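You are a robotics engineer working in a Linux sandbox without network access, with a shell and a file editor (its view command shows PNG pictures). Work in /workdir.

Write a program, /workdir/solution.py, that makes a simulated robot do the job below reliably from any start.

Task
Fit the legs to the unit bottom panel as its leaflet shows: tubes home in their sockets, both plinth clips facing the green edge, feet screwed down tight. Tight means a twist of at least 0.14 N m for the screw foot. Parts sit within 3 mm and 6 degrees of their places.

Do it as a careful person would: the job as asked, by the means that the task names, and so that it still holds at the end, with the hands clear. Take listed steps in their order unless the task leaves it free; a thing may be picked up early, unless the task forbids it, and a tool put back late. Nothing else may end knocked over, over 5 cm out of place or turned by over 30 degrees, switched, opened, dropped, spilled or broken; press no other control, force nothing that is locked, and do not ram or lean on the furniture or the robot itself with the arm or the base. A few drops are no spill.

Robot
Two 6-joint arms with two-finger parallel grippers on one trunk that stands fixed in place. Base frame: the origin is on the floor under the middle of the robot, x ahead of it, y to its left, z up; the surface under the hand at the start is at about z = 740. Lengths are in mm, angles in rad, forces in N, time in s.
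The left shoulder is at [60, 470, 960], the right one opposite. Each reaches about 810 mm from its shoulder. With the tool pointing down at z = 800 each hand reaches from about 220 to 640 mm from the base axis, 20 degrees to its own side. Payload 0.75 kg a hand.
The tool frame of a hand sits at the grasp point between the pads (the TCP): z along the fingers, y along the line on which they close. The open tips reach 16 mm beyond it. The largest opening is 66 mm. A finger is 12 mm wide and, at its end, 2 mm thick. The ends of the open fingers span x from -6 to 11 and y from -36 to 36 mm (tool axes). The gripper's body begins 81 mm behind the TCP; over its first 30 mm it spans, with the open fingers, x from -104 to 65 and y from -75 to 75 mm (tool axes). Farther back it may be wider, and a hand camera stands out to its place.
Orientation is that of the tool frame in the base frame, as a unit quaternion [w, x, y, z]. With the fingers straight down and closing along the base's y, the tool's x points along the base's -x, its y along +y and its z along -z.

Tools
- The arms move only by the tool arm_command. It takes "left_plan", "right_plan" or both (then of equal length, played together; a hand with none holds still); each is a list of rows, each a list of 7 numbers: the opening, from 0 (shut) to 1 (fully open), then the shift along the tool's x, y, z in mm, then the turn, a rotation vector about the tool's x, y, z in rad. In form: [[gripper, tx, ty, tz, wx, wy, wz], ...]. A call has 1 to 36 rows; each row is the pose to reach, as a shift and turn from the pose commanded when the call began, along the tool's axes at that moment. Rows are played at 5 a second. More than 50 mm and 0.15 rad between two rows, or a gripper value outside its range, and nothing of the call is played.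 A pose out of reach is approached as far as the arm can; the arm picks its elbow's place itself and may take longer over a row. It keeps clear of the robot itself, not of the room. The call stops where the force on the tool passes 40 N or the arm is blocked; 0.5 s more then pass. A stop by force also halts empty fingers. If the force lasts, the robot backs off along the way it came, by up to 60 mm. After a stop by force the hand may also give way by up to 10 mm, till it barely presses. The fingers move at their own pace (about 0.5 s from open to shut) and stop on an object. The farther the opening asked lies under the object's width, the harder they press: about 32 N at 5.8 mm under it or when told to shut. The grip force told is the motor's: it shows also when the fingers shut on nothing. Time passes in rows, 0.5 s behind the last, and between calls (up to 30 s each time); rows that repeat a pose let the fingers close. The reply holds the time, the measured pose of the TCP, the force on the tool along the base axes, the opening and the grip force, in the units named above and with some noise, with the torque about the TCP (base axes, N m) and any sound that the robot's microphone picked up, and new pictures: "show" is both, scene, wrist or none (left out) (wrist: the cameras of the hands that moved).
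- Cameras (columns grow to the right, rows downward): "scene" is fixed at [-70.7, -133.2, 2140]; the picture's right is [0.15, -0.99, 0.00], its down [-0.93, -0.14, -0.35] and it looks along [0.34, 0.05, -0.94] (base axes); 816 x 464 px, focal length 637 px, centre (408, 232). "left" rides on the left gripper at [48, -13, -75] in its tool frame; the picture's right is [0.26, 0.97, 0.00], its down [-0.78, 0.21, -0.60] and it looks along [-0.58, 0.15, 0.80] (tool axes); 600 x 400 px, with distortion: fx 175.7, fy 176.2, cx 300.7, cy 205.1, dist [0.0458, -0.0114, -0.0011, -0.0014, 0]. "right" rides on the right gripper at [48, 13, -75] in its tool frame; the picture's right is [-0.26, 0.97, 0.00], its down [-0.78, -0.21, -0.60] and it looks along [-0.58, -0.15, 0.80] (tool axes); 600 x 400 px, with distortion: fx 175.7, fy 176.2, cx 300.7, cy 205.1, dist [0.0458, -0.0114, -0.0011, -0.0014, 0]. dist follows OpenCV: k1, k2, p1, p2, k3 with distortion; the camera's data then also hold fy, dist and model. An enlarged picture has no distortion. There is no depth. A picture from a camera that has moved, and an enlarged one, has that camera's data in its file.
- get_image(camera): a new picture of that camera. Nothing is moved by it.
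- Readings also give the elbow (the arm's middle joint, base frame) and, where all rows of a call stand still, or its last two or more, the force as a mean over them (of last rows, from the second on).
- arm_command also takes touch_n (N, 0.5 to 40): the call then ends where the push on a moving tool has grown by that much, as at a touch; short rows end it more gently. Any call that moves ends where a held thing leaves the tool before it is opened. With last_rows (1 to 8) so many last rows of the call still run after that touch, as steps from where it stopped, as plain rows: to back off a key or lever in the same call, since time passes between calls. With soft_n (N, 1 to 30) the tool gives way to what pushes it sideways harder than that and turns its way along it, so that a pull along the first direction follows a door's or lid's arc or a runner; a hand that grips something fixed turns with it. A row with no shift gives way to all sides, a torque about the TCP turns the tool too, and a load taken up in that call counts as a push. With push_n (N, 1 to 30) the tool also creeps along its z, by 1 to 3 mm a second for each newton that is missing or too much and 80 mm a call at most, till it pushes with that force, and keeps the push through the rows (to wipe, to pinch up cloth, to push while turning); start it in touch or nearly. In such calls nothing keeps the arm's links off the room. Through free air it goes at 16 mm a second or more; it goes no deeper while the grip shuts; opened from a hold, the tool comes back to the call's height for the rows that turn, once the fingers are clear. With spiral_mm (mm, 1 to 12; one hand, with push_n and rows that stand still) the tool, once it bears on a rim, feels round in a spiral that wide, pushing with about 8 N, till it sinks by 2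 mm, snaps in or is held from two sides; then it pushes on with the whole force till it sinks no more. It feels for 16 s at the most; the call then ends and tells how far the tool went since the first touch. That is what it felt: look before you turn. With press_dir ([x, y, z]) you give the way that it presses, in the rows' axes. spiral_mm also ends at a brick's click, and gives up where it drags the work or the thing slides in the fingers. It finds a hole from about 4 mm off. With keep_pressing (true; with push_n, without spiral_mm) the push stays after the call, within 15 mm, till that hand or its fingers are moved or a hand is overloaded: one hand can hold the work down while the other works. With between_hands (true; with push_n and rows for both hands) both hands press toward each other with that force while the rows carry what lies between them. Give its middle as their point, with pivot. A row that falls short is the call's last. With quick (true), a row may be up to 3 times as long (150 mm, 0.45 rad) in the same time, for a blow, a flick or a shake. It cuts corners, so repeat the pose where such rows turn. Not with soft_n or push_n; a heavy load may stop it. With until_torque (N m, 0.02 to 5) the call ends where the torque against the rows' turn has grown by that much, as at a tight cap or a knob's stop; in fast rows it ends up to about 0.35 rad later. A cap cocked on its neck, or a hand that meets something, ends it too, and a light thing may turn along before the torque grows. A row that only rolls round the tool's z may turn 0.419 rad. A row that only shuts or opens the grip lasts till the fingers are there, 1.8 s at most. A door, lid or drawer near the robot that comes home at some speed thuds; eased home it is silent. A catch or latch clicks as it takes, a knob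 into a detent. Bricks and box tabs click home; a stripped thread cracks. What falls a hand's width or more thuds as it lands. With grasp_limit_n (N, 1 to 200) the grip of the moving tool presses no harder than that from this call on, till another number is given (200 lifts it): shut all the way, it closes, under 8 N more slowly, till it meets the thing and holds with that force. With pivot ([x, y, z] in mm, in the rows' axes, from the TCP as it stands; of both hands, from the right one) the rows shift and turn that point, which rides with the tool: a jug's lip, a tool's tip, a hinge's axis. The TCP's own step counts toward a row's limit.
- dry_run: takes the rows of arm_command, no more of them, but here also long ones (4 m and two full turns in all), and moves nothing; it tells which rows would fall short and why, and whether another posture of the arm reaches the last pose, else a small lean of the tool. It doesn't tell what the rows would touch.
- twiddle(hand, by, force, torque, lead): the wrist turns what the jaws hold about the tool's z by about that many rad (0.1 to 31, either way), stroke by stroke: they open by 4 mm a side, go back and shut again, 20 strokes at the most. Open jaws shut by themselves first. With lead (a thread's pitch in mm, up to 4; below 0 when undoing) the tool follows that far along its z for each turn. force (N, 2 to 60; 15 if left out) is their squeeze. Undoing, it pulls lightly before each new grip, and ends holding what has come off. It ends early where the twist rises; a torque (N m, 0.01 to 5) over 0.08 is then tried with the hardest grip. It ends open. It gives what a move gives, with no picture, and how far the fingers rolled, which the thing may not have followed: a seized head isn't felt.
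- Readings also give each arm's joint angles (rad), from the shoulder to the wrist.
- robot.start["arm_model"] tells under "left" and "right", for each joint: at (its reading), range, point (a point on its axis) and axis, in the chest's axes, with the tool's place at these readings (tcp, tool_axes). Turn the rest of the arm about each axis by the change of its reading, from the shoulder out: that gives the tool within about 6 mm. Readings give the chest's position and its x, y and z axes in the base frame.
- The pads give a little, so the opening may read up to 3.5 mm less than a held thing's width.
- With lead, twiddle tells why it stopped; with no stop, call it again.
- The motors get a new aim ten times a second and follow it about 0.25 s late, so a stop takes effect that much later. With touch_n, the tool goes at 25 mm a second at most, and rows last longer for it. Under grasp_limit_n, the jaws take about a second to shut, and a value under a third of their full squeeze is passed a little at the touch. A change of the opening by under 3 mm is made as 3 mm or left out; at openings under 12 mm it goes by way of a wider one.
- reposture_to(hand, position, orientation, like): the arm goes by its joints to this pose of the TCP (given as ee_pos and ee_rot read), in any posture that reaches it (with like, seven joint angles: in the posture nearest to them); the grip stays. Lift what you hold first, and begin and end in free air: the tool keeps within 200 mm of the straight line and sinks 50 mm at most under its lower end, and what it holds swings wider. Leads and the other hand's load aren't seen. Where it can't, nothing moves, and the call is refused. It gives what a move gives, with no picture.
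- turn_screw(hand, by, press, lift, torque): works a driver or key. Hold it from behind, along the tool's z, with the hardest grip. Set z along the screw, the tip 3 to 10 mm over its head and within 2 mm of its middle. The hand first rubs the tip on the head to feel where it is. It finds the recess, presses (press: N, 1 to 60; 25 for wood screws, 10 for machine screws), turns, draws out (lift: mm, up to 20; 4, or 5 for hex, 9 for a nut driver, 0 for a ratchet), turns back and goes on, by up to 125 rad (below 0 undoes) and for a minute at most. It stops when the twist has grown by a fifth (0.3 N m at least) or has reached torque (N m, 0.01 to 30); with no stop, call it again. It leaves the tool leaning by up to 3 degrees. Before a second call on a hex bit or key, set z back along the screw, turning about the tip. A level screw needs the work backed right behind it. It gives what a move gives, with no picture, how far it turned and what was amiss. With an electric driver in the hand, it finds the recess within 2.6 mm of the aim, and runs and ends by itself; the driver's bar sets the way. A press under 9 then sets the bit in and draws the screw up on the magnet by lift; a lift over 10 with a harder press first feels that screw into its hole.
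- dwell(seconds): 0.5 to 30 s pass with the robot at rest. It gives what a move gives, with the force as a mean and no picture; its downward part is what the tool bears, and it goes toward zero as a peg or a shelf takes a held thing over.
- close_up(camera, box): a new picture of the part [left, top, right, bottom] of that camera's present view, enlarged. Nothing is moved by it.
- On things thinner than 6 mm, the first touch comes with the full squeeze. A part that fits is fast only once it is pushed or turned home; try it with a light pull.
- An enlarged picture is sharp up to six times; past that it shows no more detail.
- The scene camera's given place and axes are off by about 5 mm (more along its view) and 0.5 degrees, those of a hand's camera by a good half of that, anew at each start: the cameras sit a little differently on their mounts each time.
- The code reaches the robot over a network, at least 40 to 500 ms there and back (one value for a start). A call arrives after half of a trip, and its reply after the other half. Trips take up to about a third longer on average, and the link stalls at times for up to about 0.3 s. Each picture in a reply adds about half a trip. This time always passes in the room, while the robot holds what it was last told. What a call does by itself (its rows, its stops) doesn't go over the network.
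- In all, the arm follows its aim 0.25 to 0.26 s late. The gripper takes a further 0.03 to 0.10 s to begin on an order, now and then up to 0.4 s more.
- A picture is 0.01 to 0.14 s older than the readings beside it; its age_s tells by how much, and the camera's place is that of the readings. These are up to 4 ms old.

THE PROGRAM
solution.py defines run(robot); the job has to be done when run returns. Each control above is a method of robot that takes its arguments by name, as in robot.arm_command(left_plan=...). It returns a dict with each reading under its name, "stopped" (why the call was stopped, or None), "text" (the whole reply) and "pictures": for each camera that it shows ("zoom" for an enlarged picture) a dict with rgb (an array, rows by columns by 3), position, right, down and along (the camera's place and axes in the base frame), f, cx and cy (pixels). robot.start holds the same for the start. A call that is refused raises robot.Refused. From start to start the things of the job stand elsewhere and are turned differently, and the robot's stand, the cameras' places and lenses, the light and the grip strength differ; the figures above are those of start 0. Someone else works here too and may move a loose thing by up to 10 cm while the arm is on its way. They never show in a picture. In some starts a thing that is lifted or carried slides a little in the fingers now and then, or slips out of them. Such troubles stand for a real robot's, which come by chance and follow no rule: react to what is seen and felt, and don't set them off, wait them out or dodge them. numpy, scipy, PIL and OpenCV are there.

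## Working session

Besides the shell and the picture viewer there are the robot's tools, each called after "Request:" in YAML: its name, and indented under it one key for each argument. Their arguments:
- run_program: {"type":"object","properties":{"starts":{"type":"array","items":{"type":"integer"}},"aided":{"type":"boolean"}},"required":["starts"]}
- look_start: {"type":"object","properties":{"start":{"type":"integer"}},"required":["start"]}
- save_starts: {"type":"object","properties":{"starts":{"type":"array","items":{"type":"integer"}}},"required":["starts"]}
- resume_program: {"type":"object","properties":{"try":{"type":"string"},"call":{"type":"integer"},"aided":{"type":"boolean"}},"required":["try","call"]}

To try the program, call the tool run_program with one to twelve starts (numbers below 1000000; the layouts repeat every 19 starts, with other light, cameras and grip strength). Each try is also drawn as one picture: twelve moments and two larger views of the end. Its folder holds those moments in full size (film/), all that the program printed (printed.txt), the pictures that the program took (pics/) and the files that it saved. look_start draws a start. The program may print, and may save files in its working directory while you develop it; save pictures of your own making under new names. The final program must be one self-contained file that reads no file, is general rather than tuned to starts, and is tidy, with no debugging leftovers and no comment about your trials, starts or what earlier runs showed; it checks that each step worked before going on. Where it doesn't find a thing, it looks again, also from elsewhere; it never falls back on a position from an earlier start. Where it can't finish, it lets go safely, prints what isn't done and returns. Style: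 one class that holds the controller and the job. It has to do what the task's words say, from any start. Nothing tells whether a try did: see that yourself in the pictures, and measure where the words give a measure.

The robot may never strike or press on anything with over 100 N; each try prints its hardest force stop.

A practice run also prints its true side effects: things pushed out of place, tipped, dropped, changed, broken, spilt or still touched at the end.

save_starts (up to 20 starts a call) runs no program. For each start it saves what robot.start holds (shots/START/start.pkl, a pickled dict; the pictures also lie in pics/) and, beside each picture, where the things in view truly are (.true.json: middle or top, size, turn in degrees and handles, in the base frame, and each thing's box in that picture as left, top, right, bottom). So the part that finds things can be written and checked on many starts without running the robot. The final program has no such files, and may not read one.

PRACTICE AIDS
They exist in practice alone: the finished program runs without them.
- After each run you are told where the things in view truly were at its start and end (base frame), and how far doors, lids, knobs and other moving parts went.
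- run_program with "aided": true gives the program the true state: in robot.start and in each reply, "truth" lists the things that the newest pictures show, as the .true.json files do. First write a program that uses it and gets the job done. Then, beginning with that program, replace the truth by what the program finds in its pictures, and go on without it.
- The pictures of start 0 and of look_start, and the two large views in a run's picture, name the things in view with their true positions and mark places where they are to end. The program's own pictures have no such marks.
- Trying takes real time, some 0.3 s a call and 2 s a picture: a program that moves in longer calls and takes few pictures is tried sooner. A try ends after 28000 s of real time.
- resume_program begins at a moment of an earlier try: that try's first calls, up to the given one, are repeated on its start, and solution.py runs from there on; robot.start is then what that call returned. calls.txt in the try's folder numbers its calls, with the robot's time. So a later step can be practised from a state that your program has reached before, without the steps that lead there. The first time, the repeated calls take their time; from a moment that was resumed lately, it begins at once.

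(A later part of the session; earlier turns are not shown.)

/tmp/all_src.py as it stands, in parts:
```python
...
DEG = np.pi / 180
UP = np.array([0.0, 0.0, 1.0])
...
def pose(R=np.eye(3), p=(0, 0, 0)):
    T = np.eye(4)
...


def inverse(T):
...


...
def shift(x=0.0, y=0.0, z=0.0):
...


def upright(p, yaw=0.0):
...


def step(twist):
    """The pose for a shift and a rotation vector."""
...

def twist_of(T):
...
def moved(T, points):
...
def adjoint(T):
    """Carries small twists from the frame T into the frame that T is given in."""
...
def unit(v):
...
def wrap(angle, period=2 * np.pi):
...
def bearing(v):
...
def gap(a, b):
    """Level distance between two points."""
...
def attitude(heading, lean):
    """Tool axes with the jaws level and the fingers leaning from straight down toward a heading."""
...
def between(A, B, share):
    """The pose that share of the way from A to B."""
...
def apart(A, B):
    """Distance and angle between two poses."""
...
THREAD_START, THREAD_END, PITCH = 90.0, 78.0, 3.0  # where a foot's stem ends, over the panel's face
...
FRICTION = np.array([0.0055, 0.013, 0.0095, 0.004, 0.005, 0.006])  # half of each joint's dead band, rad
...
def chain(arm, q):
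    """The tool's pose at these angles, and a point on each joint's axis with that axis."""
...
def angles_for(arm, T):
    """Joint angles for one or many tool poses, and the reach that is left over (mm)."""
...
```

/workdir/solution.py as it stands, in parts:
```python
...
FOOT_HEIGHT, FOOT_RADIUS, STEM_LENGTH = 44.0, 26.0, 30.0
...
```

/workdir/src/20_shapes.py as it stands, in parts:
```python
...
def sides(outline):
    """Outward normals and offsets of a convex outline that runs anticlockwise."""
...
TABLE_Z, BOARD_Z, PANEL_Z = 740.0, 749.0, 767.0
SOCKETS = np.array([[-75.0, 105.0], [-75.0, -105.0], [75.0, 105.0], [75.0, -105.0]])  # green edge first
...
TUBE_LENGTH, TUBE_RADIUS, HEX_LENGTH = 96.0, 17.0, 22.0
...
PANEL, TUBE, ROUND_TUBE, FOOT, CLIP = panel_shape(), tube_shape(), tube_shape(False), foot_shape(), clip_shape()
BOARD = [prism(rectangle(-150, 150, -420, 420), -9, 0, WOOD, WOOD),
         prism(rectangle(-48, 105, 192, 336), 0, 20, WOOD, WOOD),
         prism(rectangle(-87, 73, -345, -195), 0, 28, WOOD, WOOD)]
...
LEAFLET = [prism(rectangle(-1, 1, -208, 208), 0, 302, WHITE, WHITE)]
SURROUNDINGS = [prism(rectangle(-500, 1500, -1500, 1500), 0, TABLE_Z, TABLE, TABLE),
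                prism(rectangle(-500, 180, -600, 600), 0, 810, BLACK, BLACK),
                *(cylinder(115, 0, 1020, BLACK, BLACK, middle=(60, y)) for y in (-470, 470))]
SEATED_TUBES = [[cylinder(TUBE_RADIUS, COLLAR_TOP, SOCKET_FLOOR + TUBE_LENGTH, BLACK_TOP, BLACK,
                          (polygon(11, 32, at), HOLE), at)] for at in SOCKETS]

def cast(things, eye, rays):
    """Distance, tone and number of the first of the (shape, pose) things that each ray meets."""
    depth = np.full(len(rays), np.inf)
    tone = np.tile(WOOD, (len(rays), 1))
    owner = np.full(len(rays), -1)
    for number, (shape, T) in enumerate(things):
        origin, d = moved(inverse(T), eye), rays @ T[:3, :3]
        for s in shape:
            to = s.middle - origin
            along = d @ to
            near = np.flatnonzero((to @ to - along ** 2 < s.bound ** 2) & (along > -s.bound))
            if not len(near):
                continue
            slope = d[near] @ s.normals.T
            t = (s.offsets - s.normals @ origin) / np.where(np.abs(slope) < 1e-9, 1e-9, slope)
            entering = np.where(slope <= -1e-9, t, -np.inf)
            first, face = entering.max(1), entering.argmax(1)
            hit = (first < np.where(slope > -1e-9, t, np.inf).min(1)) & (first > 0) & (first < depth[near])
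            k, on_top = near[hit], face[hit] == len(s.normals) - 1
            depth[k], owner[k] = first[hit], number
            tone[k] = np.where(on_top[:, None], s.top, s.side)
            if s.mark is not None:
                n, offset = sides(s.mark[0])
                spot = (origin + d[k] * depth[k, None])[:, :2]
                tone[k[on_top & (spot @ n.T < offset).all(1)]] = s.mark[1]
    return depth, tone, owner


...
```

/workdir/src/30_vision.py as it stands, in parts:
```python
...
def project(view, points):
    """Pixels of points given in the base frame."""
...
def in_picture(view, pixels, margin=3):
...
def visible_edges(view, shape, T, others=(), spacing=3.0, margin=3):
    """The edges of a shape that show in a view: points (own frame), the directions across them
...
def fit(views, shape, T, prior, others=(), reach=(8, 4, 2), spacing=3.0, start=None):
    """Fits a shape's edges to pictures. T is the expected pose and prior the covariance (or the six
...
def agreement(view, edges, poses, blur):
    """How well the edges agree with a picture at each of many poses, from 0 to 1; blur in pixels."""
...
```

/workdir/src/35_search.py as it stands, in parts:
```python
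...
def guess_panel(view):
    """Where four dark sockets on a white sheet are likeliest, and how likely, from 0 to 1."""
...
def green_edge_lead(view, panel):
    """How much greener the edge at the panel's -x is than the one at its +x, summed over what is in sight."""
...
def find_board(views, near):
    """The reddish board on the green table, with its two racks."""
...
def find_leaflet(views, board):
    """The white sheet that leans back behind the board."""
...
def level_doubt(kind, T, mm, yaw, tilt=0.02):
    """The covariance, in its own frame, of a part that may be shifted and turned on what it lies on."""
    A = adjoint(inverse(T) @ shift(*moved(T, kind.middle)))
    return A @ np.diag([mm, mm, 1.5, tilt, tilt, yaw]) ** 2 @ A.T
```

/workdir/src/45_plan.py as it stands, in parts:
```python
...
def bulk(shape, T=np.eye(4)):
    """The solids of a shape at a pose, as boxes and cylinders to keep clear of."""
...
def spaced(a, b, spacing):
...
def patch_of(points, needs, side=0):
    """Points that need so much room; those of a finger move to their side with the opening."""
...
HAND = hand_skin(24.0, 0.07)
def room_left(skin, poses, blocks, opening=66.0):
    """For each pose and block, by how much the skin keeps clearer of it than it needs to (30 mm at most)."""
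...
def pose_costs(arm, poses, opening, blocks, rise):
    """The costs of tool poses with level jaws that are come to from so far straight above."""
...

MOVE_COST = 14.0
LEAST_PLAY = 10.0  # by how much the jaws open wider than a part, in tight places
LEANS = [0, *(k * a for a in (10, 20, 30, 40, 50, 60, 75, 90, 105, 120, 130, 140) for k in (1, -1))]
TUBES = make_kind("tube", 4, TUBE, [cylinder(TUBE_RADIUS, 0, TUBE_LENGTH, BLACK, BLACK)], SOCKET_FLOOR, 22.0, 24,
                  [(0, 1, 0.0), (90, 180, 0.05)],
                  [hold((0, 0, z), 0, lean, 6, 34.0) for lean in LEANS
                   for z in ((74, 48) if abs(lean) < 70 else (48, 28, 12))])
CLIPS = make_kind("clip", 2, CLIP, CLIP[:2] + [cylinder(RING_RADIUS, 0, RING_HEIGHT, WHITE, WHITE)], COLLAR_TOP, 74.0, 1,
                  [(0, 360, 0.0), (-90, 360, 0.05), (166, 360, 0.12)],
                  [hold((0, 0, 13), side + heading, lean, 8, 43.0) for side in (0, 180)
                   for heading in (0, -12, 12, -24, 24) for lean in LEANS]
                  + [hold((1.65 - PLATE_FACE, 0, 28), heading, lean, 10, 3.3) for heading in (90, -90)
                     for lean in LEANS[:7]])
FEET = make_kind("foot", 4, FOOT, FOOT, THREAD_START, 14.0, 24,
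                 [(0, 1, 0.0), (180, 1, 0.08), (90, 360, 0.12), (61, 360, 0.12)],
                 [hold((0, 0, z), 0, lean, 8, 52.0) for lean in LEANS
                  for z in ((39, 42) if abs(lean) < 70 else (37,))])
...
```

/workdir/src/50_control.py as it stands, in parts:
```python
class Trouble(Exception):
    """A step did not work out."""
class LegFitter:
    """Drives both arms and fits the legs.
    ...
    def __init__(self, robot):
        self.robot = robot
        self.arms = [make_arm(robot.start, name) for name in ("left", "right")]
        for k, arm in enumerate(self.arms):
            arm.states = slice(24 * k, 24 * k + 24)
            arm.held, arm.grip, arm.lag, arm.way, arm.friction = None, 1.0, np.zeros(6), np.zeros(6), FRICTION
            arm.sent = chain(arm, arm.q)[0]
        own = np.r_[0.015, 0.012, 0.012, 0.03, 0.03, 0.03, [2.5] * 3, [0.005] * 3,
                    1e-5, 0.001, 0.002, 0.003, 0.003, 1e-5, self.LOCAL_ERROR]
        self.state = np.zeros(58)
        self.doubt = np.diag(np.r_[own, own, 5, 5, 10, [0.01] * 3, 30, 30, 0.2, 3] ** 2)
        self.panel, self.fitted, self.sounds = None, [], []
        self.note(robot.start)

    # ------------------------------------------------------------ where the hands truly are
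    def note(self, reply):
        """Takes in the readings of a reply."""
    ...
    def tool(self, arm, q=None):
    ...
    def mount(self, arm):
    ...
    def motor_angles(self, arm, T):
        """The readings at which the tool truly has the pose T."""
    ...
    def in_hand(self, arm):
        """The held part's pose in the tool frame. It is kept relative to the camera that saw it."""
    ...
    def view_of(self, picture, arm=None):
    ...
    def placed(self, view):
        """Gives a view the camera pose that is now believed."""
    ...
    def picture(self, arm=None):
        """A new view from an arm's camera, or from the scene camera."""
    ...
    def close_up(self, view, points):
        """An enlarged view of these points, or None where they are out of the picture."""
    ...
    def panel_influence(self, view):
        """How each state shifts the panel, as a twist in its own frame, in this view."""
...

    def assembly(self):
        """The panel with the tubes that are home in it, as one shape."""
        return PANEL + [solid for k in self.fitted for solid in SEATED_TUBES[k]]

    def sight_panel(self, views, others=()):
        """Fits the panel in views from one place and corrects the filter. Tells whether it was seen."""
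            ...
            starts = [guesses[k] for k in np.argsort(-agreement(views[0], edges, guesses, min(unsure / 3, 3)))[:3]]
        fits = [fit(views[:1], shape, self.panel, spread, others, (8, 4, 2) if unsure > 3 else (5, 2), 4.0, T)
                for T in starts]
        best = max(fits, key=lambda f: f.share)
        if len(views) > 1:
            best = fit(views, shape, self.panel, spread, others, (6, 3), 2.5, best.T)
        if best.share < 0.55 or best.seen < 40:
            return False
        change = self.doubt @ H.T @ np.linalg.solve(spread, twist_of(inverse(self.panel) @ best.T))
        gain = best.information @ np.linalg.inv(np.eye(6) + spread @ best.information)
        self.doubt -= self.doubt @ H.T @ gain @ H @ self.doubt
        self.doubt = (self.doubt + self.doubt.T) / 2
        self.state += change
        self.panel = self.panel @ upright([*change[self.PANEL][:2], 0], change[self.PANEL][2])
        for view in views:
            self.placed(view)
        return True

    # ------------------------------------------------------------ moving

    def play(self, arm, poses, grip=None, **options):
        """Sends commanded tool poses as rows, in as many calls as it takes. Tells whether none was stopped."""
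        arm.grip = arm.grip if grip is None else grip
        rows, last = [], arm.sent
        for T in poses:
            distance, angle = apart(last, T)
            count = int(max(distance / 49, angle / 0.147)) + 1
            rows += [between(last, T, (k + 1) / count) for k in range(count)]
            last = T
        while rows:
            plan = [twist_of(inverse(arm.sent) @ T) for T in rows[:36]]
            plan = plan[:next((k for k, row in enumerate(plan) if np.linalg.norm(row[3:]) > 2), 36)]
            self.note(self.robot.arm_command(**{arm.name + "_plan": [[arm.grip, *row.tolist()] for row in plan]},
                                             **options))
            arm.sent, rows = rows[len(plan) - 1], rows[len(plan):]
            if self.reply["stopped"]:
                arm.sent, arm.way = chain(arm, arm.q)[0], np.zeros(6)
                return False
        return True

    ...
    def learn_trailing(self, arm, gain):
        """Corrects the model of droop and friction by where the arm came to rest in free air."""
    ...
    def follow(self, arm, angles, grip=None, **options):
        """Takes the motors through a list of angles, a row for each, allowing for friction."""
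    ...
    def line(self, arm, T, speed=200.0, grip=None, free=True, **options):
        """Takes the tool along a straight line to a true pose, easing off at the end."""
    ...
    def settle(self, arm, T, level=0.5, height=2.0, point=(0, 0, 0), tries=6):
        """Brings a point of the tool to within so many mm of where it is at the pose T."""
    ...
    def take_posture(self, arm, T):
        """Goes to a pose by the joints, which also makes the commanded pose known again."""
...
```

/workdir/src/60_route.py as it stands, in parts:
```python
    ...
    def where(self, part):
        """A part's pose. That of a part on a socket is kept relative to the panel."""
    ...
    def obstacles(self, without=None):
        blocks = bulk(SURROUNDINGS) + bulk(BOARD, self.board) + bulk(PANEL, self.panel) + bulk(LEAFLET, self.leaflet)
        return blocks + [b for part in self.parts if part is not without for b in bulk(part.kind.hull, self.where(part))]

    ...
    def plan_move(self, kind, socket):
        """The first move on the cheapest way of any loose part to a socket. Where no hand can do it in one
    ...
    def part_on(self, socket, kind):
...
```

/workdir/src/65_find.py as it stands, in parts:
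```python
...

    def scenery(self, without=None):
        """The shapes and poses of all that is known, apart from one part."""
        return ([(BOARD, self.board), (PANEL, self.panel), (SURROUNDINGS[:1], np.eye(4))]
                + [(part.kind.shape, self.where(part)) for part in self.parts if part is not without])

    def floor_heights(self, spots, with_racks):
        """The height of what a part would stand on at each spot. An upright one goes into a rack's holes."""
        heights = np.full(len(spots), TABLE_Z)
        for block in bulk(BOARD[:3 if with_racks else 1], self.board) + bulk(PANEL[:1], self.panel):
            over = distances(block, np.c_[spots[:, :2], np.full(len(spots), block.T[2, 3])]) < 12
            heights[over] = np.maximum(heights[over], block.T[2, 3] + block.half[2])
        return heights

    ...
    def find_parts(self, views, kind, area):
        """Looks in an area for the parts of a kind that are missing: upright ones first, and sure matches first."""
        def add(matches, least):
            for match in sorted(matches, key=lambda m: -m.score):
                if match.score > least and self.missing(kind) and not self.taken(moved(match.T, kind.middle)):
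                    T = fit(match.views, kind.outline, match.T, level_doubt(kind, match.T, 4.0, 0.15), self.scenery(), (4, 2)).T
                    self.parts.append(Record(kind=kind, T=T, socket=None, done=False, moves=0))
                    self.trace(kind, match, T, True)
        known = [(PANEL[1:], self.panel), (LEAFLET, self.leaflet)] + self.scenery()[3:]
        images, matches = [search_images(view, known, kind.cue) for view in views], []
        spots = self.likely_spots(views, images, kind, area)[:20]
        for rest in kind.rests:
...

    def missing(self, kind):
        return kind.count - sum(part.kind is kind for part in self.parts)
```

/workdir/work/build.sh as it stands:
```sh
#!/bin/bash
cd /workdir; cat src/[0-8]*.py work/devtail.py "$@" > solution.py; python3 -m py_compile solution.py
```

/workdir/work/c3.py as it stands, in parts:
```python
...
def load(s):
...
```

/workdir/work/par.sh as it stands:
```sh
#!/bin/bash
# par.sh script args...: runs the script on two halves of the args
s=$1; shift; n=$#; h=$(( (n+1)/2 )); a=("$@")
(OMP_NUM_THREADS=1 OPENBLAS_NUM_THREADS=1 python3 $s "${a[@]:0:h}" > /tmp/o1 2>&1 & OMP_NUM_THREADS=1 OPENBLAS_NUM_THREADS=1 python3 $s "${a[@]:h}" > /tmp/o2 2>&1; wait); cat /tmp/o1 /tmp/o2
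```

```bash
cd /workdir && cp -r src /tmp/src_before_exec && python3 - <<'EOF'
import re
def edit(p,pairs):
    s=open(p).read()
    for a,b in pairs:
        assert s.count(a)==1,(p,a,s.count(a))
        s=s.replace(a,b)
    open(p,'w').write(s)
s=open('src/20_shapes.py').read()
a=s.index("SEATED_TUBES"); b=s.index("\n\ndef cast")
open('src/20_shapes.py','w').write(s[:a]+s[b:])
open('src/30_vision.py','a').write('''

def locate(views, shape, T, prior, others=(), spacing=2.0):
    """Like fit, with the first view searched beforehand where the pose is unsure by more than a few pixels."""
    edges = visible_edges(views[0], shape, T, others, 3 * spacing)
    if len(edges.points) < 8:
        return Record(T=T, information=np.zeros((6, 6)), seen=0, share=0.0)
    draws = np.random.default_rng(0).standard_normal((600, 6)) @ np.linalg.cholesky(prior).T
    guesses = [T] + [T @ step(d) for d in draws[:40]]
    pixels = np.array([project(views[0], moved(guess, edges.points)) for guess in guesses])
    unsure, starts = np.median(np.linalg.norm(pixels - pixels[0], axis=2)), [T]
    if unsure > 2:
        guesses += [T @ step(1.3 * d) for d in draws]
        starts = [guesses[k] for k in np.argsort(-agreement(views[0], edges, guesses, min(unsure / 3, 3)))[:3]]
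    best = max((fit(views[:1], shape, T, prior, others, (8, 4, 2) if unsure > 6 else (4, 2), 1.5 * spacing, start)
                for start in starts), key=lambda found: found.share)
    return fit(views, shape, T, prior, others, (9, 5, 3), spacing, best.T) if len(views) > 1 else best
''')
s=open('src/50_control.py').read()
a=s.index("    def assembly("); b=s.index("        change = self.doubt @ H.T")
s=s[:a]+'''    def sight_panel(self, views):
        """Fits the panel in views from one place and corrects the filter. Tells whether it was seen."""
        H = self.panel_influence(views[0])
        spread = H @ self.doubt @ H.T + np.diag([0.1] * 3 + [3e-4] * 3) ** 2
        best = locate(views, PANEL, self.panel, spread, self.part_shapes(), 2.7)
        if best.share < 0.55 or best.seen < 70:
            return False
'''+s[b:]
open('src/50_control.py','w').write(s)
edit('src/50_control.py',[
("        self.panel, self.fitted, self.sounds = None, [], []\n","        self.panel, self.board, self.leaflet, self.parts = None, None, None, []\n"),
("            arm.held, arm.grip, arm.lag, arm.way, arm.friction = None, 1.0, np.zeros(6), np.zeros(6), FRICTION\n",
 "            arm.held, arm.grip, arm.lag, arm.way, arm.friction = None, 1.0, np.zeros(6), np.zeros(6), FRICTION\n            arm.side = 1 - 2 * k\n"),
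('''            distance, angle = apart(last, T)
            count = int(max(distance / 49, angle / 0.147)) + 1
''','''            change = twist_of(inverse(last) @ T)
            most = 0.41 if np.abs(change[:5]).max() < 1e-6 else 0.147
            count = int(max(np.linalg.norm(change[:3]) / 49, np.linalg.norm(change[3:]) / most)) + 1
'''),
("np.linalg.norm(row[3:]) > 2), 36)]","np.linalg.norm(row[3:]) > 2.7), 36)]"),
('''    # ------------------------------------------------------------ moving
''','''    def doubt_panel(self, mm, angle):
        """Allows for the panel having been pushed."""
        self.doubt[self.PANEL, self.PANEL] += np.diag([mm, mm, angle]) ** 2

    # ------------------------------------------------------------ moving
'''),
])
open('src/55_travel.py','w').write('''
    def set_opening(self, arm, opening):
        if abs(opening / FULL_OPENING - arm.grip) > 0.01:
            self.play(arm, [arm.sent], opening / FULL_OPENING)

    def raised(self, arm, T, height, inward=0.0):
        """A pose so much higher and nearer to the shoulder, and nearer still where the arm needs that."""
        toward = unit((arm.shoulder - moved(T, [0, 0, -arm.hand])) * [1, 1, 0])
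        poses = np.array([shift(*(UP * height + toward * d)) @ T for d in inward + np.arange(0, 240, 3)])
        q, reach = angles_for(arm, poses)
        return poses[((reach > 12) & (q[:, 4] < arm.limits[4, 1] - 0.08)).argmax()]

    def skin_of(self, arm):
        """The hand's skin with what it holds."""
        return HAND + ([patch_of(moved(self.in_hand(arm), arm.held.part.kind.corners), 5.0)] if arm.held else [])

    def way_over(self, arm, T, ceiling, inward):
        """Motor angles along the legs of a way: up till all is over a ceiling, across, and down to T."""
        points = np.vstack([patch.points for patch in self.skin_of(arm)])

        def lack(pose_):
            return max(0.0, ceiling - moved(pose_, points)[:, 2].min())
        up, down = ([q] + [self.motor_angles(arm, self.raised(arm, end, h)) for h in spaced(0, lack(end), 30)[1:]]
                    for q, end in ((arm.q, self.tool(arm)), (self.motor_angles(arm, T), T)))
        A, B, across = self.tool(arm, up[-1]), self.tool(arm, down[-1]), [up[-1]]
        for share in np.arange(1, 6) / 6:
            q = up[-1] + (down[-1] - up[-1]) * share
            on = self.tool(arm, q)
            if ceiling < SAFE_HEIGHT:
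                on[:3, 3] = between(A, B, share)[:3, 3]
            q[:3] = self.motor_angles(arm, self.raised(arm, on, lack(on), inward * np.sin(np.pi * share)))[:3]
            across.append(q)
        return [np.array(leg) for leg in (up, across + [down[-1]], down[::-1]) if len(leg) > 1]

    def paced(self, arm, leg, pace):
        """The rows for a leg of a way, gentle at both ends; at a pace of 1 the arm goes as fast as it may."""
        poses = [chain(arm, q)[0] for q in leg]
        along = np.cumsum([0] + [np.max(np.divide(apart(A, B), (44, 0.135))) / pace + 1e-6 for A, B in zip(poses, poses[1:])])
        k = np.arange(int(along[-1] + 2.6))
        shares = np.cumsum(np.minimum(1, 0.4 * np.minimum(k + 1, len(k) - k)))
        return np.transpose([np.interp(shares / shares[-1] * along[-1], along, joint) for joint in leg.T])

    def travel(self, arm, T, pace=1.0):
        """Takes the hand to a pose by the lowest way that is clear. A long way leads over all that may stand about."""
        skin, blocks, now = self.skin_of(arm), self.obstacles(), self.tool(arm)
        ways = [(SAFE_HEIGHT + h, inward, 8) for h, inward in ((0, 0), (25, 0), (55, 0), (55, 70), (95, 70), (120, 160))]
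        if gap(now[:3, 3], T[:3, 3]) < 130 and apart(now, T)[1] < 0.6:
            ways = [(ceiling, 0, 0) for ceiling in (0, 790, 815, 840)] + ways
        options = []
        for ceiling, inward, margin in ways:
            legs = self.way_over(arm, T, ceiling, inward)
            poses = np.array([self.tool(arm, q) for q in [arm.q] + [q for leg in legs for q in self.paced(arm, leg, 0.4)]])
            room = room_left(skin, poses, blocks, arm.opening)
            options.append(((np.minimum(room[[0, -1]].min(0), margin) - room.min(0)).max(), legs))
            if options[-1][0] < 1:
                break
        lack, legs = min(options, key=lambda option: option[0])
        if lack > 14:
            raise Trouble("no clear way")
        if not self.follow(arm, [q for leg in legs for q in self.paced(arm, leg, pace)] + [legs[-1][-1]]):
            raise Trouble("stopped on the way: " + self.reply["stopped"])
        self.learn_trailing(arm, 0.4)

    def rise(self, arm, height, speed=100.0):
        if not self.line(arm, self.raised(arm, self.tool(arm), height), speed):
            raise Trouble("stopped on the way up: " + self.reply["stopped"])

    def home(self, arm):
        return pose(attitude(0, 0), [280, 500 * arm.side, 1020])

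    def make_way_for(self, arm):
        """Parks the other arm, or both."""
        for other in self.arms:
            if other is not arm and apart(self.tool(other), self.home(other))[0] > 80:
                self.travel(other, self.home(other))
''')
edit('src/45_plan.py',[("MOVE_COST = 14.0\n","MOVE_COST = 14.0\nFULL_OPENING = 66.0\nSAFE_HEIGHT = 865.0  # over any loose part\n")])
edit('src/60_route.py',[('''        blocks = bulk(SURROUNDINGS) + bulk(BOARD, self.board) + bulk(PANEL, self.panel) + bulk(LEAFLET, self.leaflet)
''','''        blocks = bulk(SURROUNDINGS) + bulk(PANEL, self.panel)
        if self.board is not None:
            blocks += bulk(BOARD, self.board) + bulk(LEAFLET, self.leaflet)
''')])
s=open('src/65_find.py').read()
a=s.index("    def scenery("); b=s.index("    def floor_heights(")
s=s[:a]+'''    def part_shapes(self, without=None):
        """The shapes and poses of the parts, held ones too, apart from one."""
        return ([(part.kind.outline, self.where(part)) for part in self.parts if part is not without]
                + [(arm.held.part.kind.outline, self.tool(arm) @ self.in_hand(arm)) for arm in self.arms
                   if arm.held and arm.held.part is not without])

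    def scenery(self, without=None):
        return [(BOARD, self.board), (PANEL, self.panel), (SURROUNDINGS[:1], np.eye(4))] + self.part_shapes(without)

'''+s[b:]
s=s.replace("self.scenery()[3:]","self.part_shapes()")
s=s[:s.index("    def missing(")]+'''    def missing(self, kind):
        return kind.count - sum(part.kind is kind for part in self.parts + [a.held.part for a in self.arms if a.held])

    def refit(self, part, views, mm=4.0, yaw=0.1):
        """Measures a known part anew, and tells what share of its edges was found."""
        kind, T = part.kind, self.where(part)
        found = locate(views, kind.outline, T, level_doubt(kind, T, mm, yaw), self.scenery(part))
        if found.share > PRESENT:
            part.T = found.T if part.socket is None else inverse(self.panel) @ found.T
        return found.share

    def in_plain_sight(self, view, part):
        points, eye = moved(self.where(part), part.kind.corners), view.T[:3, 3]
        distance = np.linalg.norm(points - eye, axis=1)
        clear = cast(self.part_shapes(part) + [(PANEL[1:], self.panel)] + view.screens, eye, unit(points - eye))[0] > distance
        return distance.mean() < 340 and (clear & in_picture(view, project(view, points), 10)).mean() > 0.8

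    def review(self, view, but=None):
        """Measures the loose parts that are in plain sight, and forgets those that are not there."""
        loose = [part for part in self.parts if part.socket is None and part is not but]
        gone = [part for part in loose if self.in_plain_sight(view, part) and self.refit(part, [view]) < ABSENT]
        for part in gone:
            self.forget(part)

    def forget(self, part):
        self.last_seen = self.where(part)[:3, 3]
        self.parts = [other for other in self.parts if other is not part]

    def look_about(self, arm, outlooks):
        """Views from poses given by their place beside the panel's middle, their heading and their lean."""
        self.make_way_for(arm)
        views = []
        for x, y, z, heading, lean in outlooks:
            T = pose(attitude(arm.side * heading * DEG, lean * DEG), self.panel[:3, 3] + [x, arm.side * y, z])
            self.travel(arm, self.raised(arm, T, 0))
            views.append(self.picture(arm))
            views[-1].sighted = self.sight_panel(views[-1:])
        return views

    def survey(self):
        """Finds the panel, the board, the leaflet and the parts, and with that learns both arms' errors."""
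        views = [self.view_of(self.robot.start["pictures"][arm.name], arm) for arm in self.arms]
        views.append(self.view_of(self.robot.start["pictures"]["scene"]))
        for arm in self.arms:
            self.take_posture(arm, self.home(arm))
        views.append(self.picture())
        self.panel = max((guess_panel(view) for view in views), key=lambda guess: guess[1])[0]
        views = self.look_about(self.arms[1], OUTLOOKS) + self.look_about(self.arms[0], OUTLOOKS)
        if sum(view.sighted for view in views) < 5:
            raise Trouble("the panel was not found")
        views = [self.placed(view) for view in views]
        if sum(green_edge_lead(view, self.panel) for view in views) < 0:
            signs = np.ones(len(self.state))
            signs[self.PANEL] = -1, -1, 1
            self.panel, self.doubt = self.panel @ upright([0, 0, 0], np.pi), self.doubt * np.outer(signs, signs)
        self.board = find_board(views, self.panel[:3, 3])
        self.leaflet = find_leaflet(views, self.board)
        for kind in KINDS:
            self.find_parts(views, kind, (self.board @ shift(70), (240, 480)))

    def search(self):
        """Looks for the missing parts, first on the side where one was last seen."""
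        views = []
        for arm in sorted(self.arms, key=lambda arm: gap(arm.shoulder, self.last_seen)):
            for outlooks in (OUTLOOKS, MORE_OUTLOOKS):
                if any(self.missing(kind) for kind in KINDS):
                    for view in self.look_about(arm, outlooks):
                        self.review(view)
                        views.append(view)
                    for kind in KINDS:
                        if self.missing(kind):
                            self.find_parts([self.placed(view) for view in views], kind, (shift(470), (290, 620)))
'''
open('src/65_find.py','w').write(s)
edit('src/50_control.py',[("        self.note(robot.start)\n","        self.last_seen = self.arms[0].shoulder\n        self.note(robot.start)\n")])
open('src/45_plan.py','a').write('''PRESENT, ABSENT = 0.5, 0.35  # shares of a part's edges that a picture bears out
KINDS = (TUBES, FEET, CLIPS)
OUTLOOKS = [(-70, 230, 200, 0, 0), (70, 300, 220, 0, 5), (0, 300, 240, -90, 0), (20, 100, 185, -45, 15)]
MORE_OUTLOOKS = [(-110, 60, 220, -90, 0), (-90, 400, 240, 0, 0), (60, 440, 240, -90, 0), (110, 170, 200, -20, 15)]
SLIDE = np.array([2.5, 2.0, 2.5, 0.025, 0.07, 0.03])  # how a part may have moved in the fingers, in the tool frame
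''')
edit('src/35_search.py',[('''    A = adjoint(inverse(T) @ shift(*moved(T, kind.middle)))
    return A @ np.diag([mm, mm, 1.5, tilt, tilt, yaw]) ** 2 @ A.T
''','''    return carried_doubt(kind, inverse(T) @ shift(*moved(T, kind.middle)), [mm, mm, 1.5, tilt, tilt, yaw])


def carried_doubt(kind, frame, deviations):
    """The covariance of a part's pose from deviations in another frame. A round part is not let spin."""
    A = adjoint(frame) * deviations
    A[5] *= len(kind.spins) == 1
    return A @ A.T + 1e-8 * np.eye(6)
''')])
EOF
cat > src/70_handle.py <<'EOF'

    # ------------------------------------------------------------ taking and placing

    def see(self, arm, points):
        """A picture from a hand's camera with a close-up of some points, with the panel sighted if it shows."""
        views = [self.picture(arm)]
        views += filter(None, [self.close_up(views[0], points)])
        views[0].sighted = self.sight_panel(views)
        return views

    def surround(self, part, T):
        return moved(T, part.kind.middle + 1.25 * (part.kind.corners - part.kind.middle))

    def inspect(self, arm, part, grasp):
        """Looks at a part from behind a grasp, and measures it and its neighbours."""
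        T = grasp @ shift(z=-LOOK_DISTANCE)
        self.travel(arm, self.raised(arm, T, max(0.0, SAFE_HEIGHT - T[2, 3])))
        views = self.see(arm, self.surround(part, self.where(part)))
        if self.refit(part, views) < PRESENT:
            self.forget(part)
            raise Trouble(f"a {part.kind.name} is not where it was")
        self.review(views[0], part)
        return views

    def best_spin(self, arm, poses, opening, blocks, rise):
        costs = pose_costs(arm, poses, opening, blocks, rise)
        if not np.isfinite(costs.min()):
            raise Trouble("no room for the hand")
        return (costs + [0.3 * apart(self.tool(arm), T)[1] for T in poses]).argmin()

    def grasp_of(self, arm, part, hold):
        poses = self.where(part) @ part.kind.spins @ hold.T
        return poses[self.best_spin(arm, poses, hold.width + LEAST_PLAY, self.obstacles(part), 30)]

    def widest_opening(self, T, hold, without=None):
        """The opening that leaves the fingers the most room on both their sides."""
        openings = np.arange(FULL_OPENING, hold.width + LEAST_PLAY - 3, -3)
        room = room_left(HAND[:2], np.array([T] * len(openings)), self.obstacles(without), openings)
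        return openings[(np.minimum(room, (openings[:, None] - hold.width) / 2 - 2).clip(None, 9).sum(1)).argmax()]

    def grasp(self, arm, part, hold):
        """Goes to a part, looks at it and shuts the fingers on it."""
        self.make_way_for(arm)
        self.inspect(arm, part, self.grasp_of(arm, part, hold))
        if any(self.missing(kind) for kind in KINDS):
            raise Trouble("something has been moved")
        T = self.grasp_of(arm, part, hold)
        self.set_opening(arm, self.widest_opening(T, hold, part))
        self.travel(arm, T, 0.5)
        self.settle(arm, T, 1.8, tries=2)
        self.set_opening(arm, 0)
        if not -4.5 < arm.opening - hold.width < 1.5:
            self.let_go(arm, hold)
            raise Trouble(f"the fingers missed a {part.kind.name}")
        G = inverse(self.tool(arm)) @ self.where(part)
        G[1, 3] -= (inverse(self.tool(arm)) @ T)[1, 3]
        self.forget(part)
        arm.held = Record(part=part, hold=hold, from_camera=inverse(self.mount(arm)) @ G)

    def let_go(self, arm, hold):
        self.set_opening(arm, self.widest_opening(self.tool(arm), hold))
        arm.held = None

    def measure_hold(self, arm, views):
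        """Finds how the held part sits in the fingers."""
        held, kind = arm.held, arm.held.part.kind
        prior = carried_doubt(kind, inverse(self.in_hand(arm)), SLIDE)
        found = locate(views, kind.outline, views[0].T @ held.from_camera, prior, self.scenery(held.part), 1.5)
        if found.share < PRESENT:
            raise Trouble(f"the {kind.name} does not show in the fingers")
        held.from_camera = inverse(views[0].T) @ found.T

    def measure_hexagon(self, arm, views):
        """Finds how the hexagon of the held tube is turned."""
        T, others = views[0].T @ arm.held.from_camera, self.scenery(arm.held.part)
        prior = np.array([0.5, 0.5, 0.7, 0.008, 0.008, 0.2])
        found = max((fit(views, TUBE, T @ upright([0, 0, 0], a * DEG), prior, others, (10, 5, 3), 1.5) for a in (0, 20, 40)),
                    key=lambda found: found.share)
        arm.held.from_camera = inverse(views[0].T) @ found.T

    def pick(self, move):
        arm, part = move.arm, move.part
        self.grasp(arm, part, move.hold)
        self.rise(arm, 35 + (0 if part.socket is None else part.kind.stroke))
        views = self.see(arm, self.surround(part, self.tool(arm) @ self.in_hand(arm)))
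        self.measure_hold(arm, views)
        if part.kind is TUBES:
            self.measure_hexagon(arm, views)

    def seat_of(self, kind, socket):
        """Where a part comes to sit on a socket. Clips and feet go by the top of the tube there."""
        at = SOCKETS[socket] if kind is TUBES else moved(self.part_on(socket, TUBES).T, [0, 0, TUBE_LENGTH])[:2]
        return self.panel @ shift(*at, kind.seat)

    def lower(self, arm, goal, stroke):
        """Takes the held part down to its place, first just past the entry. Tells whether it got there."""
        for height, slack in ((stroke - 8, 4.5), (0, 3.0))[stroke == 0:]:
            if not self.line(arm, shift(z=height - 1) @ goal, 45, free=False):
                return False
            if (self.tool(arm) @ self.in_hand(arm))[2, 3] - (goal @ self.in_hand(arm))[2, 3] > height + slack:
                return False
        return True

    def put(self, arm, socket, place=None):
        """Fits the held part on a socket, or stands it at a place."""
        part, hold, kind = arm.held.part, arm.held.hold, arm.held.part.kind
        stroke = 0 if socket is None else kind.stroke
        spins = kind.spins[::4] if kind is TUBES and stroke else kind.spins

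        def goals():
            return (self.seat_of(kind, socket) if stroke else place) @ spins @ inverse(self.in_hand(arm))
        spin = self.best_spin(arm, goals(), hold.width + LEAST_PLAY, self.obstacles(), stroke + 15)
        self.travel(arm, self.raised(arm, goals()[spin], stroke + 20))
        for attempt in range(5):
            views = self.see(arm, self.surround(part, self.tool(arm) @ self.in_hand(arm)).tolist()
                             + self.surround(part, shift(z=stroke / 2) @ goals()[spin] @ self.in_hand(arm)).tolist())
            self.measure_hold(arm, views)
            if stroke and not views[0].sighted:
                raise Trouble("the panel is not where it was")
            if stroke and kind is not TUBES and self.refit(self.part_on(socket, TUBES), views, 1.2) < PRESENT:
                raise Trouble("the tube does not show")
            goal, end = goals()[spin], self.in_hand(arm)[:3, 3]
            off = gap(moved(self.tool(arm), end), moved(goal, end))
            self.travel(arm, shift(z=stroke + 7) @ goal, 0.3)
            self.settle(arm, shift(z=stroke + 7) @ goal, 0.6 if stroke else 3, point=end, tries=3)
            if off > 8 and stroke:
                continue
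            if self.lower(arm, goal, stroke) or not stroke:
                break
            self.doubt_panel(1.0, 0.005)
            self.line(arm, shift(z=stroke + 12) @ goal, 60)
        else:
            raise Trouble(f"the {kind.name} does not go on")
        T = goal @ self.in_hand(arm)
        self.let_go(arm, hold)
        part.T, part.socket, part.moves = inverse(self.panel) @ T if stroke else T, socket, part.moves + 1
        self.parts.append(part)
        if stroke:
            self.doubt_panel(1.0, 0.005)
        self.inspect(arm, part, goal)
        if stroke and abs(part.T[2, 3] - kind.seat) > 2.5:
            raise Trouble(f"the {kind.name} is not home")
EOF
cat > src/80_job.py <<'EOF'

    # ------------------------------------------------------------ the job

    def bring(self, kind, socket):
        """Gets a part of a kind onto a socket."""
        for attempt in range(10):
            part = self.part_on(socket, kind)
            if part:
                part.done = True
                return
            try:
                self.search()
                move = self.plan_move(kind, socket)
                if move is None:
                    raise Trouble(f"no {kind.name} can be brought")
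                self.pick(move)
                self.put(move.arm, move.socket, move.T)
            except Trouble as trouble:
                self.recover(trouble)

    def recover(self, trouble):
        raise trouble

    def steps(self):
        """The leaflet's steps; within each, the sockets that are farthest from where the parts lie go first."""
        return [(kind, socket) for kind, arm in ((TUBES, self.arms[0]), (CLIPS, self.arms[0]), (FEET, self.arms[1]))
                for socket in sorted(range(kind.count), key=lambda k: -gap(moved(self.panel, [*SOCKETS[k], 0]), arm.shoulder))]

    def do_job(self):
        self.survey()
        for kind, socket in self.steps():
            self.bring(kind, socket)
EOF
cat > work/devtail.py <<'EOF'


import pickle, time, traceback, os, io
np.set_printoptions(precision=1,suppress=True,linewidth=200)
_LOG=open('log.txt','w')
_D=[0]
def log(*a):
    print(' '*_D[0]+' '.join(str(x) for x in a),file=_LOG); _LOG.flush()
class _P(pickle.Pickler):
    def persistent_id(s,o):
        for n,k in (('TUBES',TUBES),('CLIPS',CLIPS),('FEET',FEET)):
            if o is k: return n
class _U(pickle.Unpickler):
    def persistent_load(s,n): return globals()[n]
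def _dumps(o):
    b=io.BytesIO(); _P(b).dump(o); return b.getvalue()
def _state(J): return {k:v for k,v in J.__dict__.items() if k!='robot' and k!='reply' and not callable(v)}
class Rec:
    def __init__(s, robot):
        s.r = robot; s.start = robot.start; s.Refused = robot.Refused; s.log = [('start', {}, robot.start, None, 0)]; s.job=None; s.truth=robot.start.get('truth'); s.n=0; s.t=0; s.np=0
    def __getattr__(s, n):
        f = getattr(s.r, n)
        def g(**k):
            snap=s.job and n in ('get_image','close_up') and _dumps(_state(s.job))
            s.n+=1
            r = f(**k); s.log.append((n, k, r, snap, s.n)); s.t=r.get('time_s',s.t); s.np+=bool(snap)
            if r.get('truth') and n!='close_up': s.truth=r['truth']
            if r.get('stopped'): log('#%d STOPPED'%s.n,r['stopped'][:230])
            for key in r:
                if 'sound' in key or 'heard' in key: log('#%d'%s.n,key,r[key])
            return r
        return g
    def save(s):
        pickle.dump(s.log, open('log.pkl', 'wb'))
    def mark(s,name=None,**extra):
        open('mark_%s.pkl'%(name or s.n),'wb').write(_dumps((s.n,_state(s.job),extra))); log('MARK',s.n,'t=%d'%s.t)
    def restore(s,path):
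        s.n,d,extra=_U(open(path,'rb')).load(); J=LegFitter.__new__(LegFitter); J.__dict__.update(d); J.robot=s; J.reply=s.start; s.job=J; return J,extra
def true_panel(things):
    t=[t for t in things if t['name']=='unit bottom panel'][0]
    return upright([*t['centre'][:2],PANEL_Z],(t['yaw']+90)*DEG)
_NAMES=dict(tube='leg tube',clip='plinth clip',foot='screw foot')
def _truth(J,kind,T):
    """believed minus true middle (panel-relative), and the truth"""
    th=J.robot.truth
    if not th: return ''
    try: J._tp=true_panel(th)[:3,3]
    except IndexError: pass
    c=moved(T,kind.middle)-(J.panel[:3,3]-getattr(J,'_tp',J.panel[:3,3]))
    ts=[t for t in th if t['name']==_NAMES[kind.name]]
    if not ts: return 'no truth'
    t=min(ts,key=lambda t:np.linalg.norm(t['centre']-c)); s='err%s tilt %d/%s'%(c-t['centre'],np.arccos(min(1,T[2,2]))/DEG,t['tilt'])
    if T[2,2]>.9 and kind is not FEET: s+=' yawerr %.1f'%(wrap(bearing(T[:3,0])/DEG-t['yaw']-90,60 if kind is TUBES else 360))
    return s
def _wrap(name,before=None,after=None,indent=False):
    f=getattr(LegFitter,name,None)
    if f is None: return
    def g(J,*a,**k):
        c=before(J,*a,**k) if before else None
        _D[0]+=indent
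        try: r=f(J,*a,**k)
        finally: _D[0]-=indent
        if after: after(J,r,c,*a,**k)
        return r
    setattr(LegFitter,name,g)
_last=[None]
_locate=locate
def locate(*a,**k):
    r=_locate(*a,**k); _last[0]=r; r.d=twist_of(inverse(a[2])@r.T)*[1,1,1,57,57,57]; return r
def _f(): r=_last[0]; return '%.2f/%d %s'%(r.share,r.seen,r.d)
def _miss(J,arm,T,pt=(0,0,0)): return np.r_[moved(J.tool(arm),pt)-moved(T,pt),apart(J.tool(arm),T)[1]/DEG]
LegFitter.trace=lambda J,kind,m,T,added: added and log('found',kind.name,'%.2f'%m.score,moved(T,kind.middle),'up %.1f'%T[2,2])
_wrap('bring',lambda J,kind,s:log('BRING',kind.name,s),indent=True)
_wrap('plan_move',lambda J,*a:J.robot.mark(),lambda J,m,c,*a:log('plan',m and (m.arm.name,'lean %d w %d'%(m.hold.lean/DEG,m.hold.width),'cost %.1f'%m.cost,moved(J.where(m.part),m.part.kind.middle),'->',m.socket,None if m.T is None else moved(m.T,m.part.kind.middle))))
_wrap('tighten',lambda J,*a:(J.robot.mark(),log('TIGHTEN',*a)),indent=True)
_wrap('search',lambda J:any(J.missing(k) for k in KINDS) and log('SEARCH',[J.missing(k) for k in KINDS]),indent=True)
_wrap('recover',lambda J,t:log('TROUBLE #%d'%J.robot.n,str(t)[:150]),indent=True)
_wrap('put',lambda J,*a:log('put #%d'%J.robot.n),indent=True)
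_wrap('sight_panel',None,lambda J,r,c,v:log('#%d panel'%J.robot.n,r,_f()))
_wrap('refit',None,lambda J,r,c,p,v,*a:log('refit' if len(v)>1 else ' other',p.kind.name,_f(),_truth(J,p.kind,J.where(p))))
_wrap('measure_hold',None,lambda J,r,c,a,v:log('hold',_f(),'y %.1f'%(J.in_hand(a)@a.held.part.kind.middle.tolist().__add__([1]))[1],_truth(J,a.held.part.kind,J.tool(a)@J.in_hand(a))))
_wrap('measure_hexagon',None,lambda J,r,c,a,v:log('hex',_truth(J,TUBES,J.tool(a)@J.in_hand(a))))
_wrap('settle',lambda J,a,T,*x,**k:(J.robot.n,_miss(J,a,T,k.get('point',(0,0,0)))),lambda J,r,c,a,T,*x,**k:log('settle',c[1],'->',J.robot.n-c[0],_miss(J,a,T,k.get('point',(0,0,0)))))
_wrap('lower',None,lambda J,r,c,a,T,s:log('#%d lower'%J.robot.n,r,_miss(J,a,T,J.in_hand(a)[:3,3]),'F',a.force))
_wrap('set_opening',lambda J,a,o:J.robot.n,lambda J,r,c,a,o:J.robot.n>c and log('opening',o,a.opening,J.reply[a.name+'_finger_force']))
def run(robot):
    rb=Rec(robot); t0=time.process_time()
    try: experiment(rb)
    except Exception: log(traceback.format_exc()); print(traceback.format_exc()[-200:])
    finally:
        rb.save(); log('END calls',rb.n,'pics',rb.np,'t',rb.t,'cpu %d'%(time.process_time()-t0))
        if rb.job: rb.mark('end')
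def experiment(rb):
    J=LegFitter(rb); rb.job=J; J.do_job()
EOF
work/build.sh && echo ok
```

```text
ok
```

```bash
cd /workdir && cat > src/75_screw.py <<'EOF'

    # ------------------------------------------------------------ screwing

    def turning_window(self, foot):
        """The arm and the grasps, clockwise round a foot, that make the quickest stroke. Where an upright hand
        does not reach, a leaning one swings round the foot."""
        blocks, options = self.obstacles(foot), []
        for lean in range(0, 60, 5):
            grasps = np.array([hold((0, 0, 37), -heading, lean, 5, 2 * FOOT_RADIUS).T for heading in range(0, 720, 5)])
            poses = self.panel @ shift(*foot.T[:2, 3], THREAD_END) @ grasps
            for arm in self.arms:
                good = pose_costs(arm, poses, FULL_OPENING, blocks, 25) < 18
                good[1:] &= np.abs(np.diff(angles_for(arm, poses)[0], axis=0)).max(1) < 0.3
                for run in np.split(np.arange(len(good)), np.flatnonzero(~good)):
                    if len(run) > 5:
                        seconds = 3 / ((len(run) - 2) * 5 * DEG) + (3.0 + lean / 40 if lean else 1.0)
                        options.append((seconds, arm, grasps[run[1:]]))
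        if not options:
            raise Trouble("no hand can turn the foot")
        return min(options, key=lambda option: option[0])[1:]

    def swing(self, arm, foot, grasp, angle, sink=0.0, **options):
        """Turns the hand clockwise about a foot's axis, from a grasp on. Tells whether nothing stopped it."""
        if grasp[2, 2] < -0.999:
            return self.play(arm, [arm.sent @ upright([0, 0, 0], angle * k / 3) for k in (1, 2, 3)], **options)
        axis = self.panel @ shift(*foot.T[:3, 3])
        leg = [self.motor_angles(arm, axis @ upright([0, 0, -sink * share], -angle * share) @ grasp)
               for share in np.linspace(0, 1, 13)]
        return self.follow(arm, self.paced(arm, np.array(leg), 1.0), **options)

    def screw(self, arm, foot, grasps, most):
        """Turns a foot on, stroke by stroke, by that angle at most. Tells whether it came up tight, which is
        when two strokes running are stopped by the twist."""
        window, turned, stops = (len(grasps) - 1) * 5 * DEG, 0.0, 0
        self.set_opening(arm, FULL_OPENING)
        self.travel(arm, self.panel @ shift(*foot.T[:3, 3]) @ grasps[0], 0.5)
        while stops < 2 and (turned < most or stops):
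            self.settle(arm, self.panel @ shift(*foot.T[:3, 3]) @ grasps[0], 1.5, 1.5, tries=2)
            self.set_opening(arm, TURNING_GRIP)
            before = bearing(self.tool(arm)[:3, 1])
            free = self.swing(arm, foot, grasps[0], window, min(window * PITCH / (2 * np.pi), foot.T[2, 3] - THREAD_END),
                              until_torque=TIGHT_TWIST)
            angle = window if free else (before - bearing(self.tool(arm)[:3, 1]) + 0.05) % (2 * np.pi) - 0.05
            stops = 0 if free else 1 + (stops if angle < 35 * DEG else 0)
            turned += angle
            self.trace2(arm, angle, free)
            foot.T[2, 3] = max(THREAD_END, foot.T[2, 3] - angle * PITCH / (2 * np.pi))
            if stops == 2:
                self.swing(arm, foot, upright([0, 0, 0], -angle) @ grasps[0], -HEX_PLAY)
            self.set_opening(arm, FULL_OPENING)
            if stops < 2 and not self.swing(arm, foot, upright([0, 0, 0], -angle) @ grasps[0], -angle):
                raise Trouble("stopped between two strokes: " + self.reply["stopped"])
        self.doubt_panel(3.0, 0.02)
        return stops == 2

    def tighten(self, socket):
        foot, tight = self.part_on(socket, FEET), False
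        arm, grasps = self.turning_window(foot)
        self.make_way_for(arm)
        for attempt in range(5):
            self.inspect(arm, foot, self.panel @ shift(*foot.T[:3, 3]) @ grasps[len(grasps) // 2 * (attempt == 0)])
            left = foot.T[2, 3] - THREAD_END
            if tight and left < 1.5:
                return
            tight = self.screw(arm, foot, grasps, (max(left, 0) / PITCH + 0.6) * 2 * np.pi)
        raise Trouble("the foot does not come up tight")
EOF
cat >> src/45_plan.py <<'EOF'
LOOK_DISTANCE = 85.0
TURNING_GRIP, TIGHT_TWIST, HEX_PLAY = 47.0, 0.25, 4 * DEG
EOF
python3 - <<'EOF'
p='/workdir/src/80_job.py'
s=open(p).read()
s=s.replace("            self.bring(kind, socket)\n","            self.bring(kind, socket)\n            if kind is FEET:\n                self.tighten(socket)\n")
open(p,'w').write(s)
p='/workdir/work/devtail.py'
s=open(p).read()
s=s.replace("_wrap('bring'","LegFitter.trace2=lambda J,a,angle,free: log('#%d stroke %d'%(J.robot.n,angle/DEG),free,'F',a.force,'M',a.torque*100,'t',J.robot.t)\n_wrap('turning_window',None,lambda J,r,c,f:log('window',r[0].name,'lean %d'%(np.arccos(-r[1][0][2,2]-1e-12)/DEG),5*len(r[1])))\n_wrap('bring'")
open(p,'w').write(s)
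EOF
work/build.sh; python3 -m pyflakes solution.py 2>/dev/null | head; work/par.sh work/c1.py 0 14 3 10
```

```text
0 3s t3:L0[19]>(-90,35)>R20 t1:L40[8] t2:L20[4] t0:L20[4] c1:L10p[24]>(-90,0)>R0 c0:L0[7] f2:R40[10] f0:R30[4] f3:R10[2] f1:R-10[1]
14 1s t1:L30[5] t3:L20[4] t0:L20[4] t2:L20[4] c1:L20[15] c0:L0[9] f3:R0[16]>n0>L10 f2:R30[5] f1:R30[5] f0:R0[1]
3 3s t3:L0[19]>(-90,35)>R20 t1:L30[6] t2:L20[4] t0:L20[4] c1:L10p[24]>(-90,0)>R0 c0:L0[7] f2:R50[12] f0:R30[5] f3:R10[2] f1:R0[2]
10 2s t3:R40[11] t1:L50[14] t2:L40[8] t0:L20[3] c1:L10p[28]>(-90,0)>R0 c0:L0[9] f2:R50[14] f0:R30[5] f3:R20[3] f1:R0[1]
```

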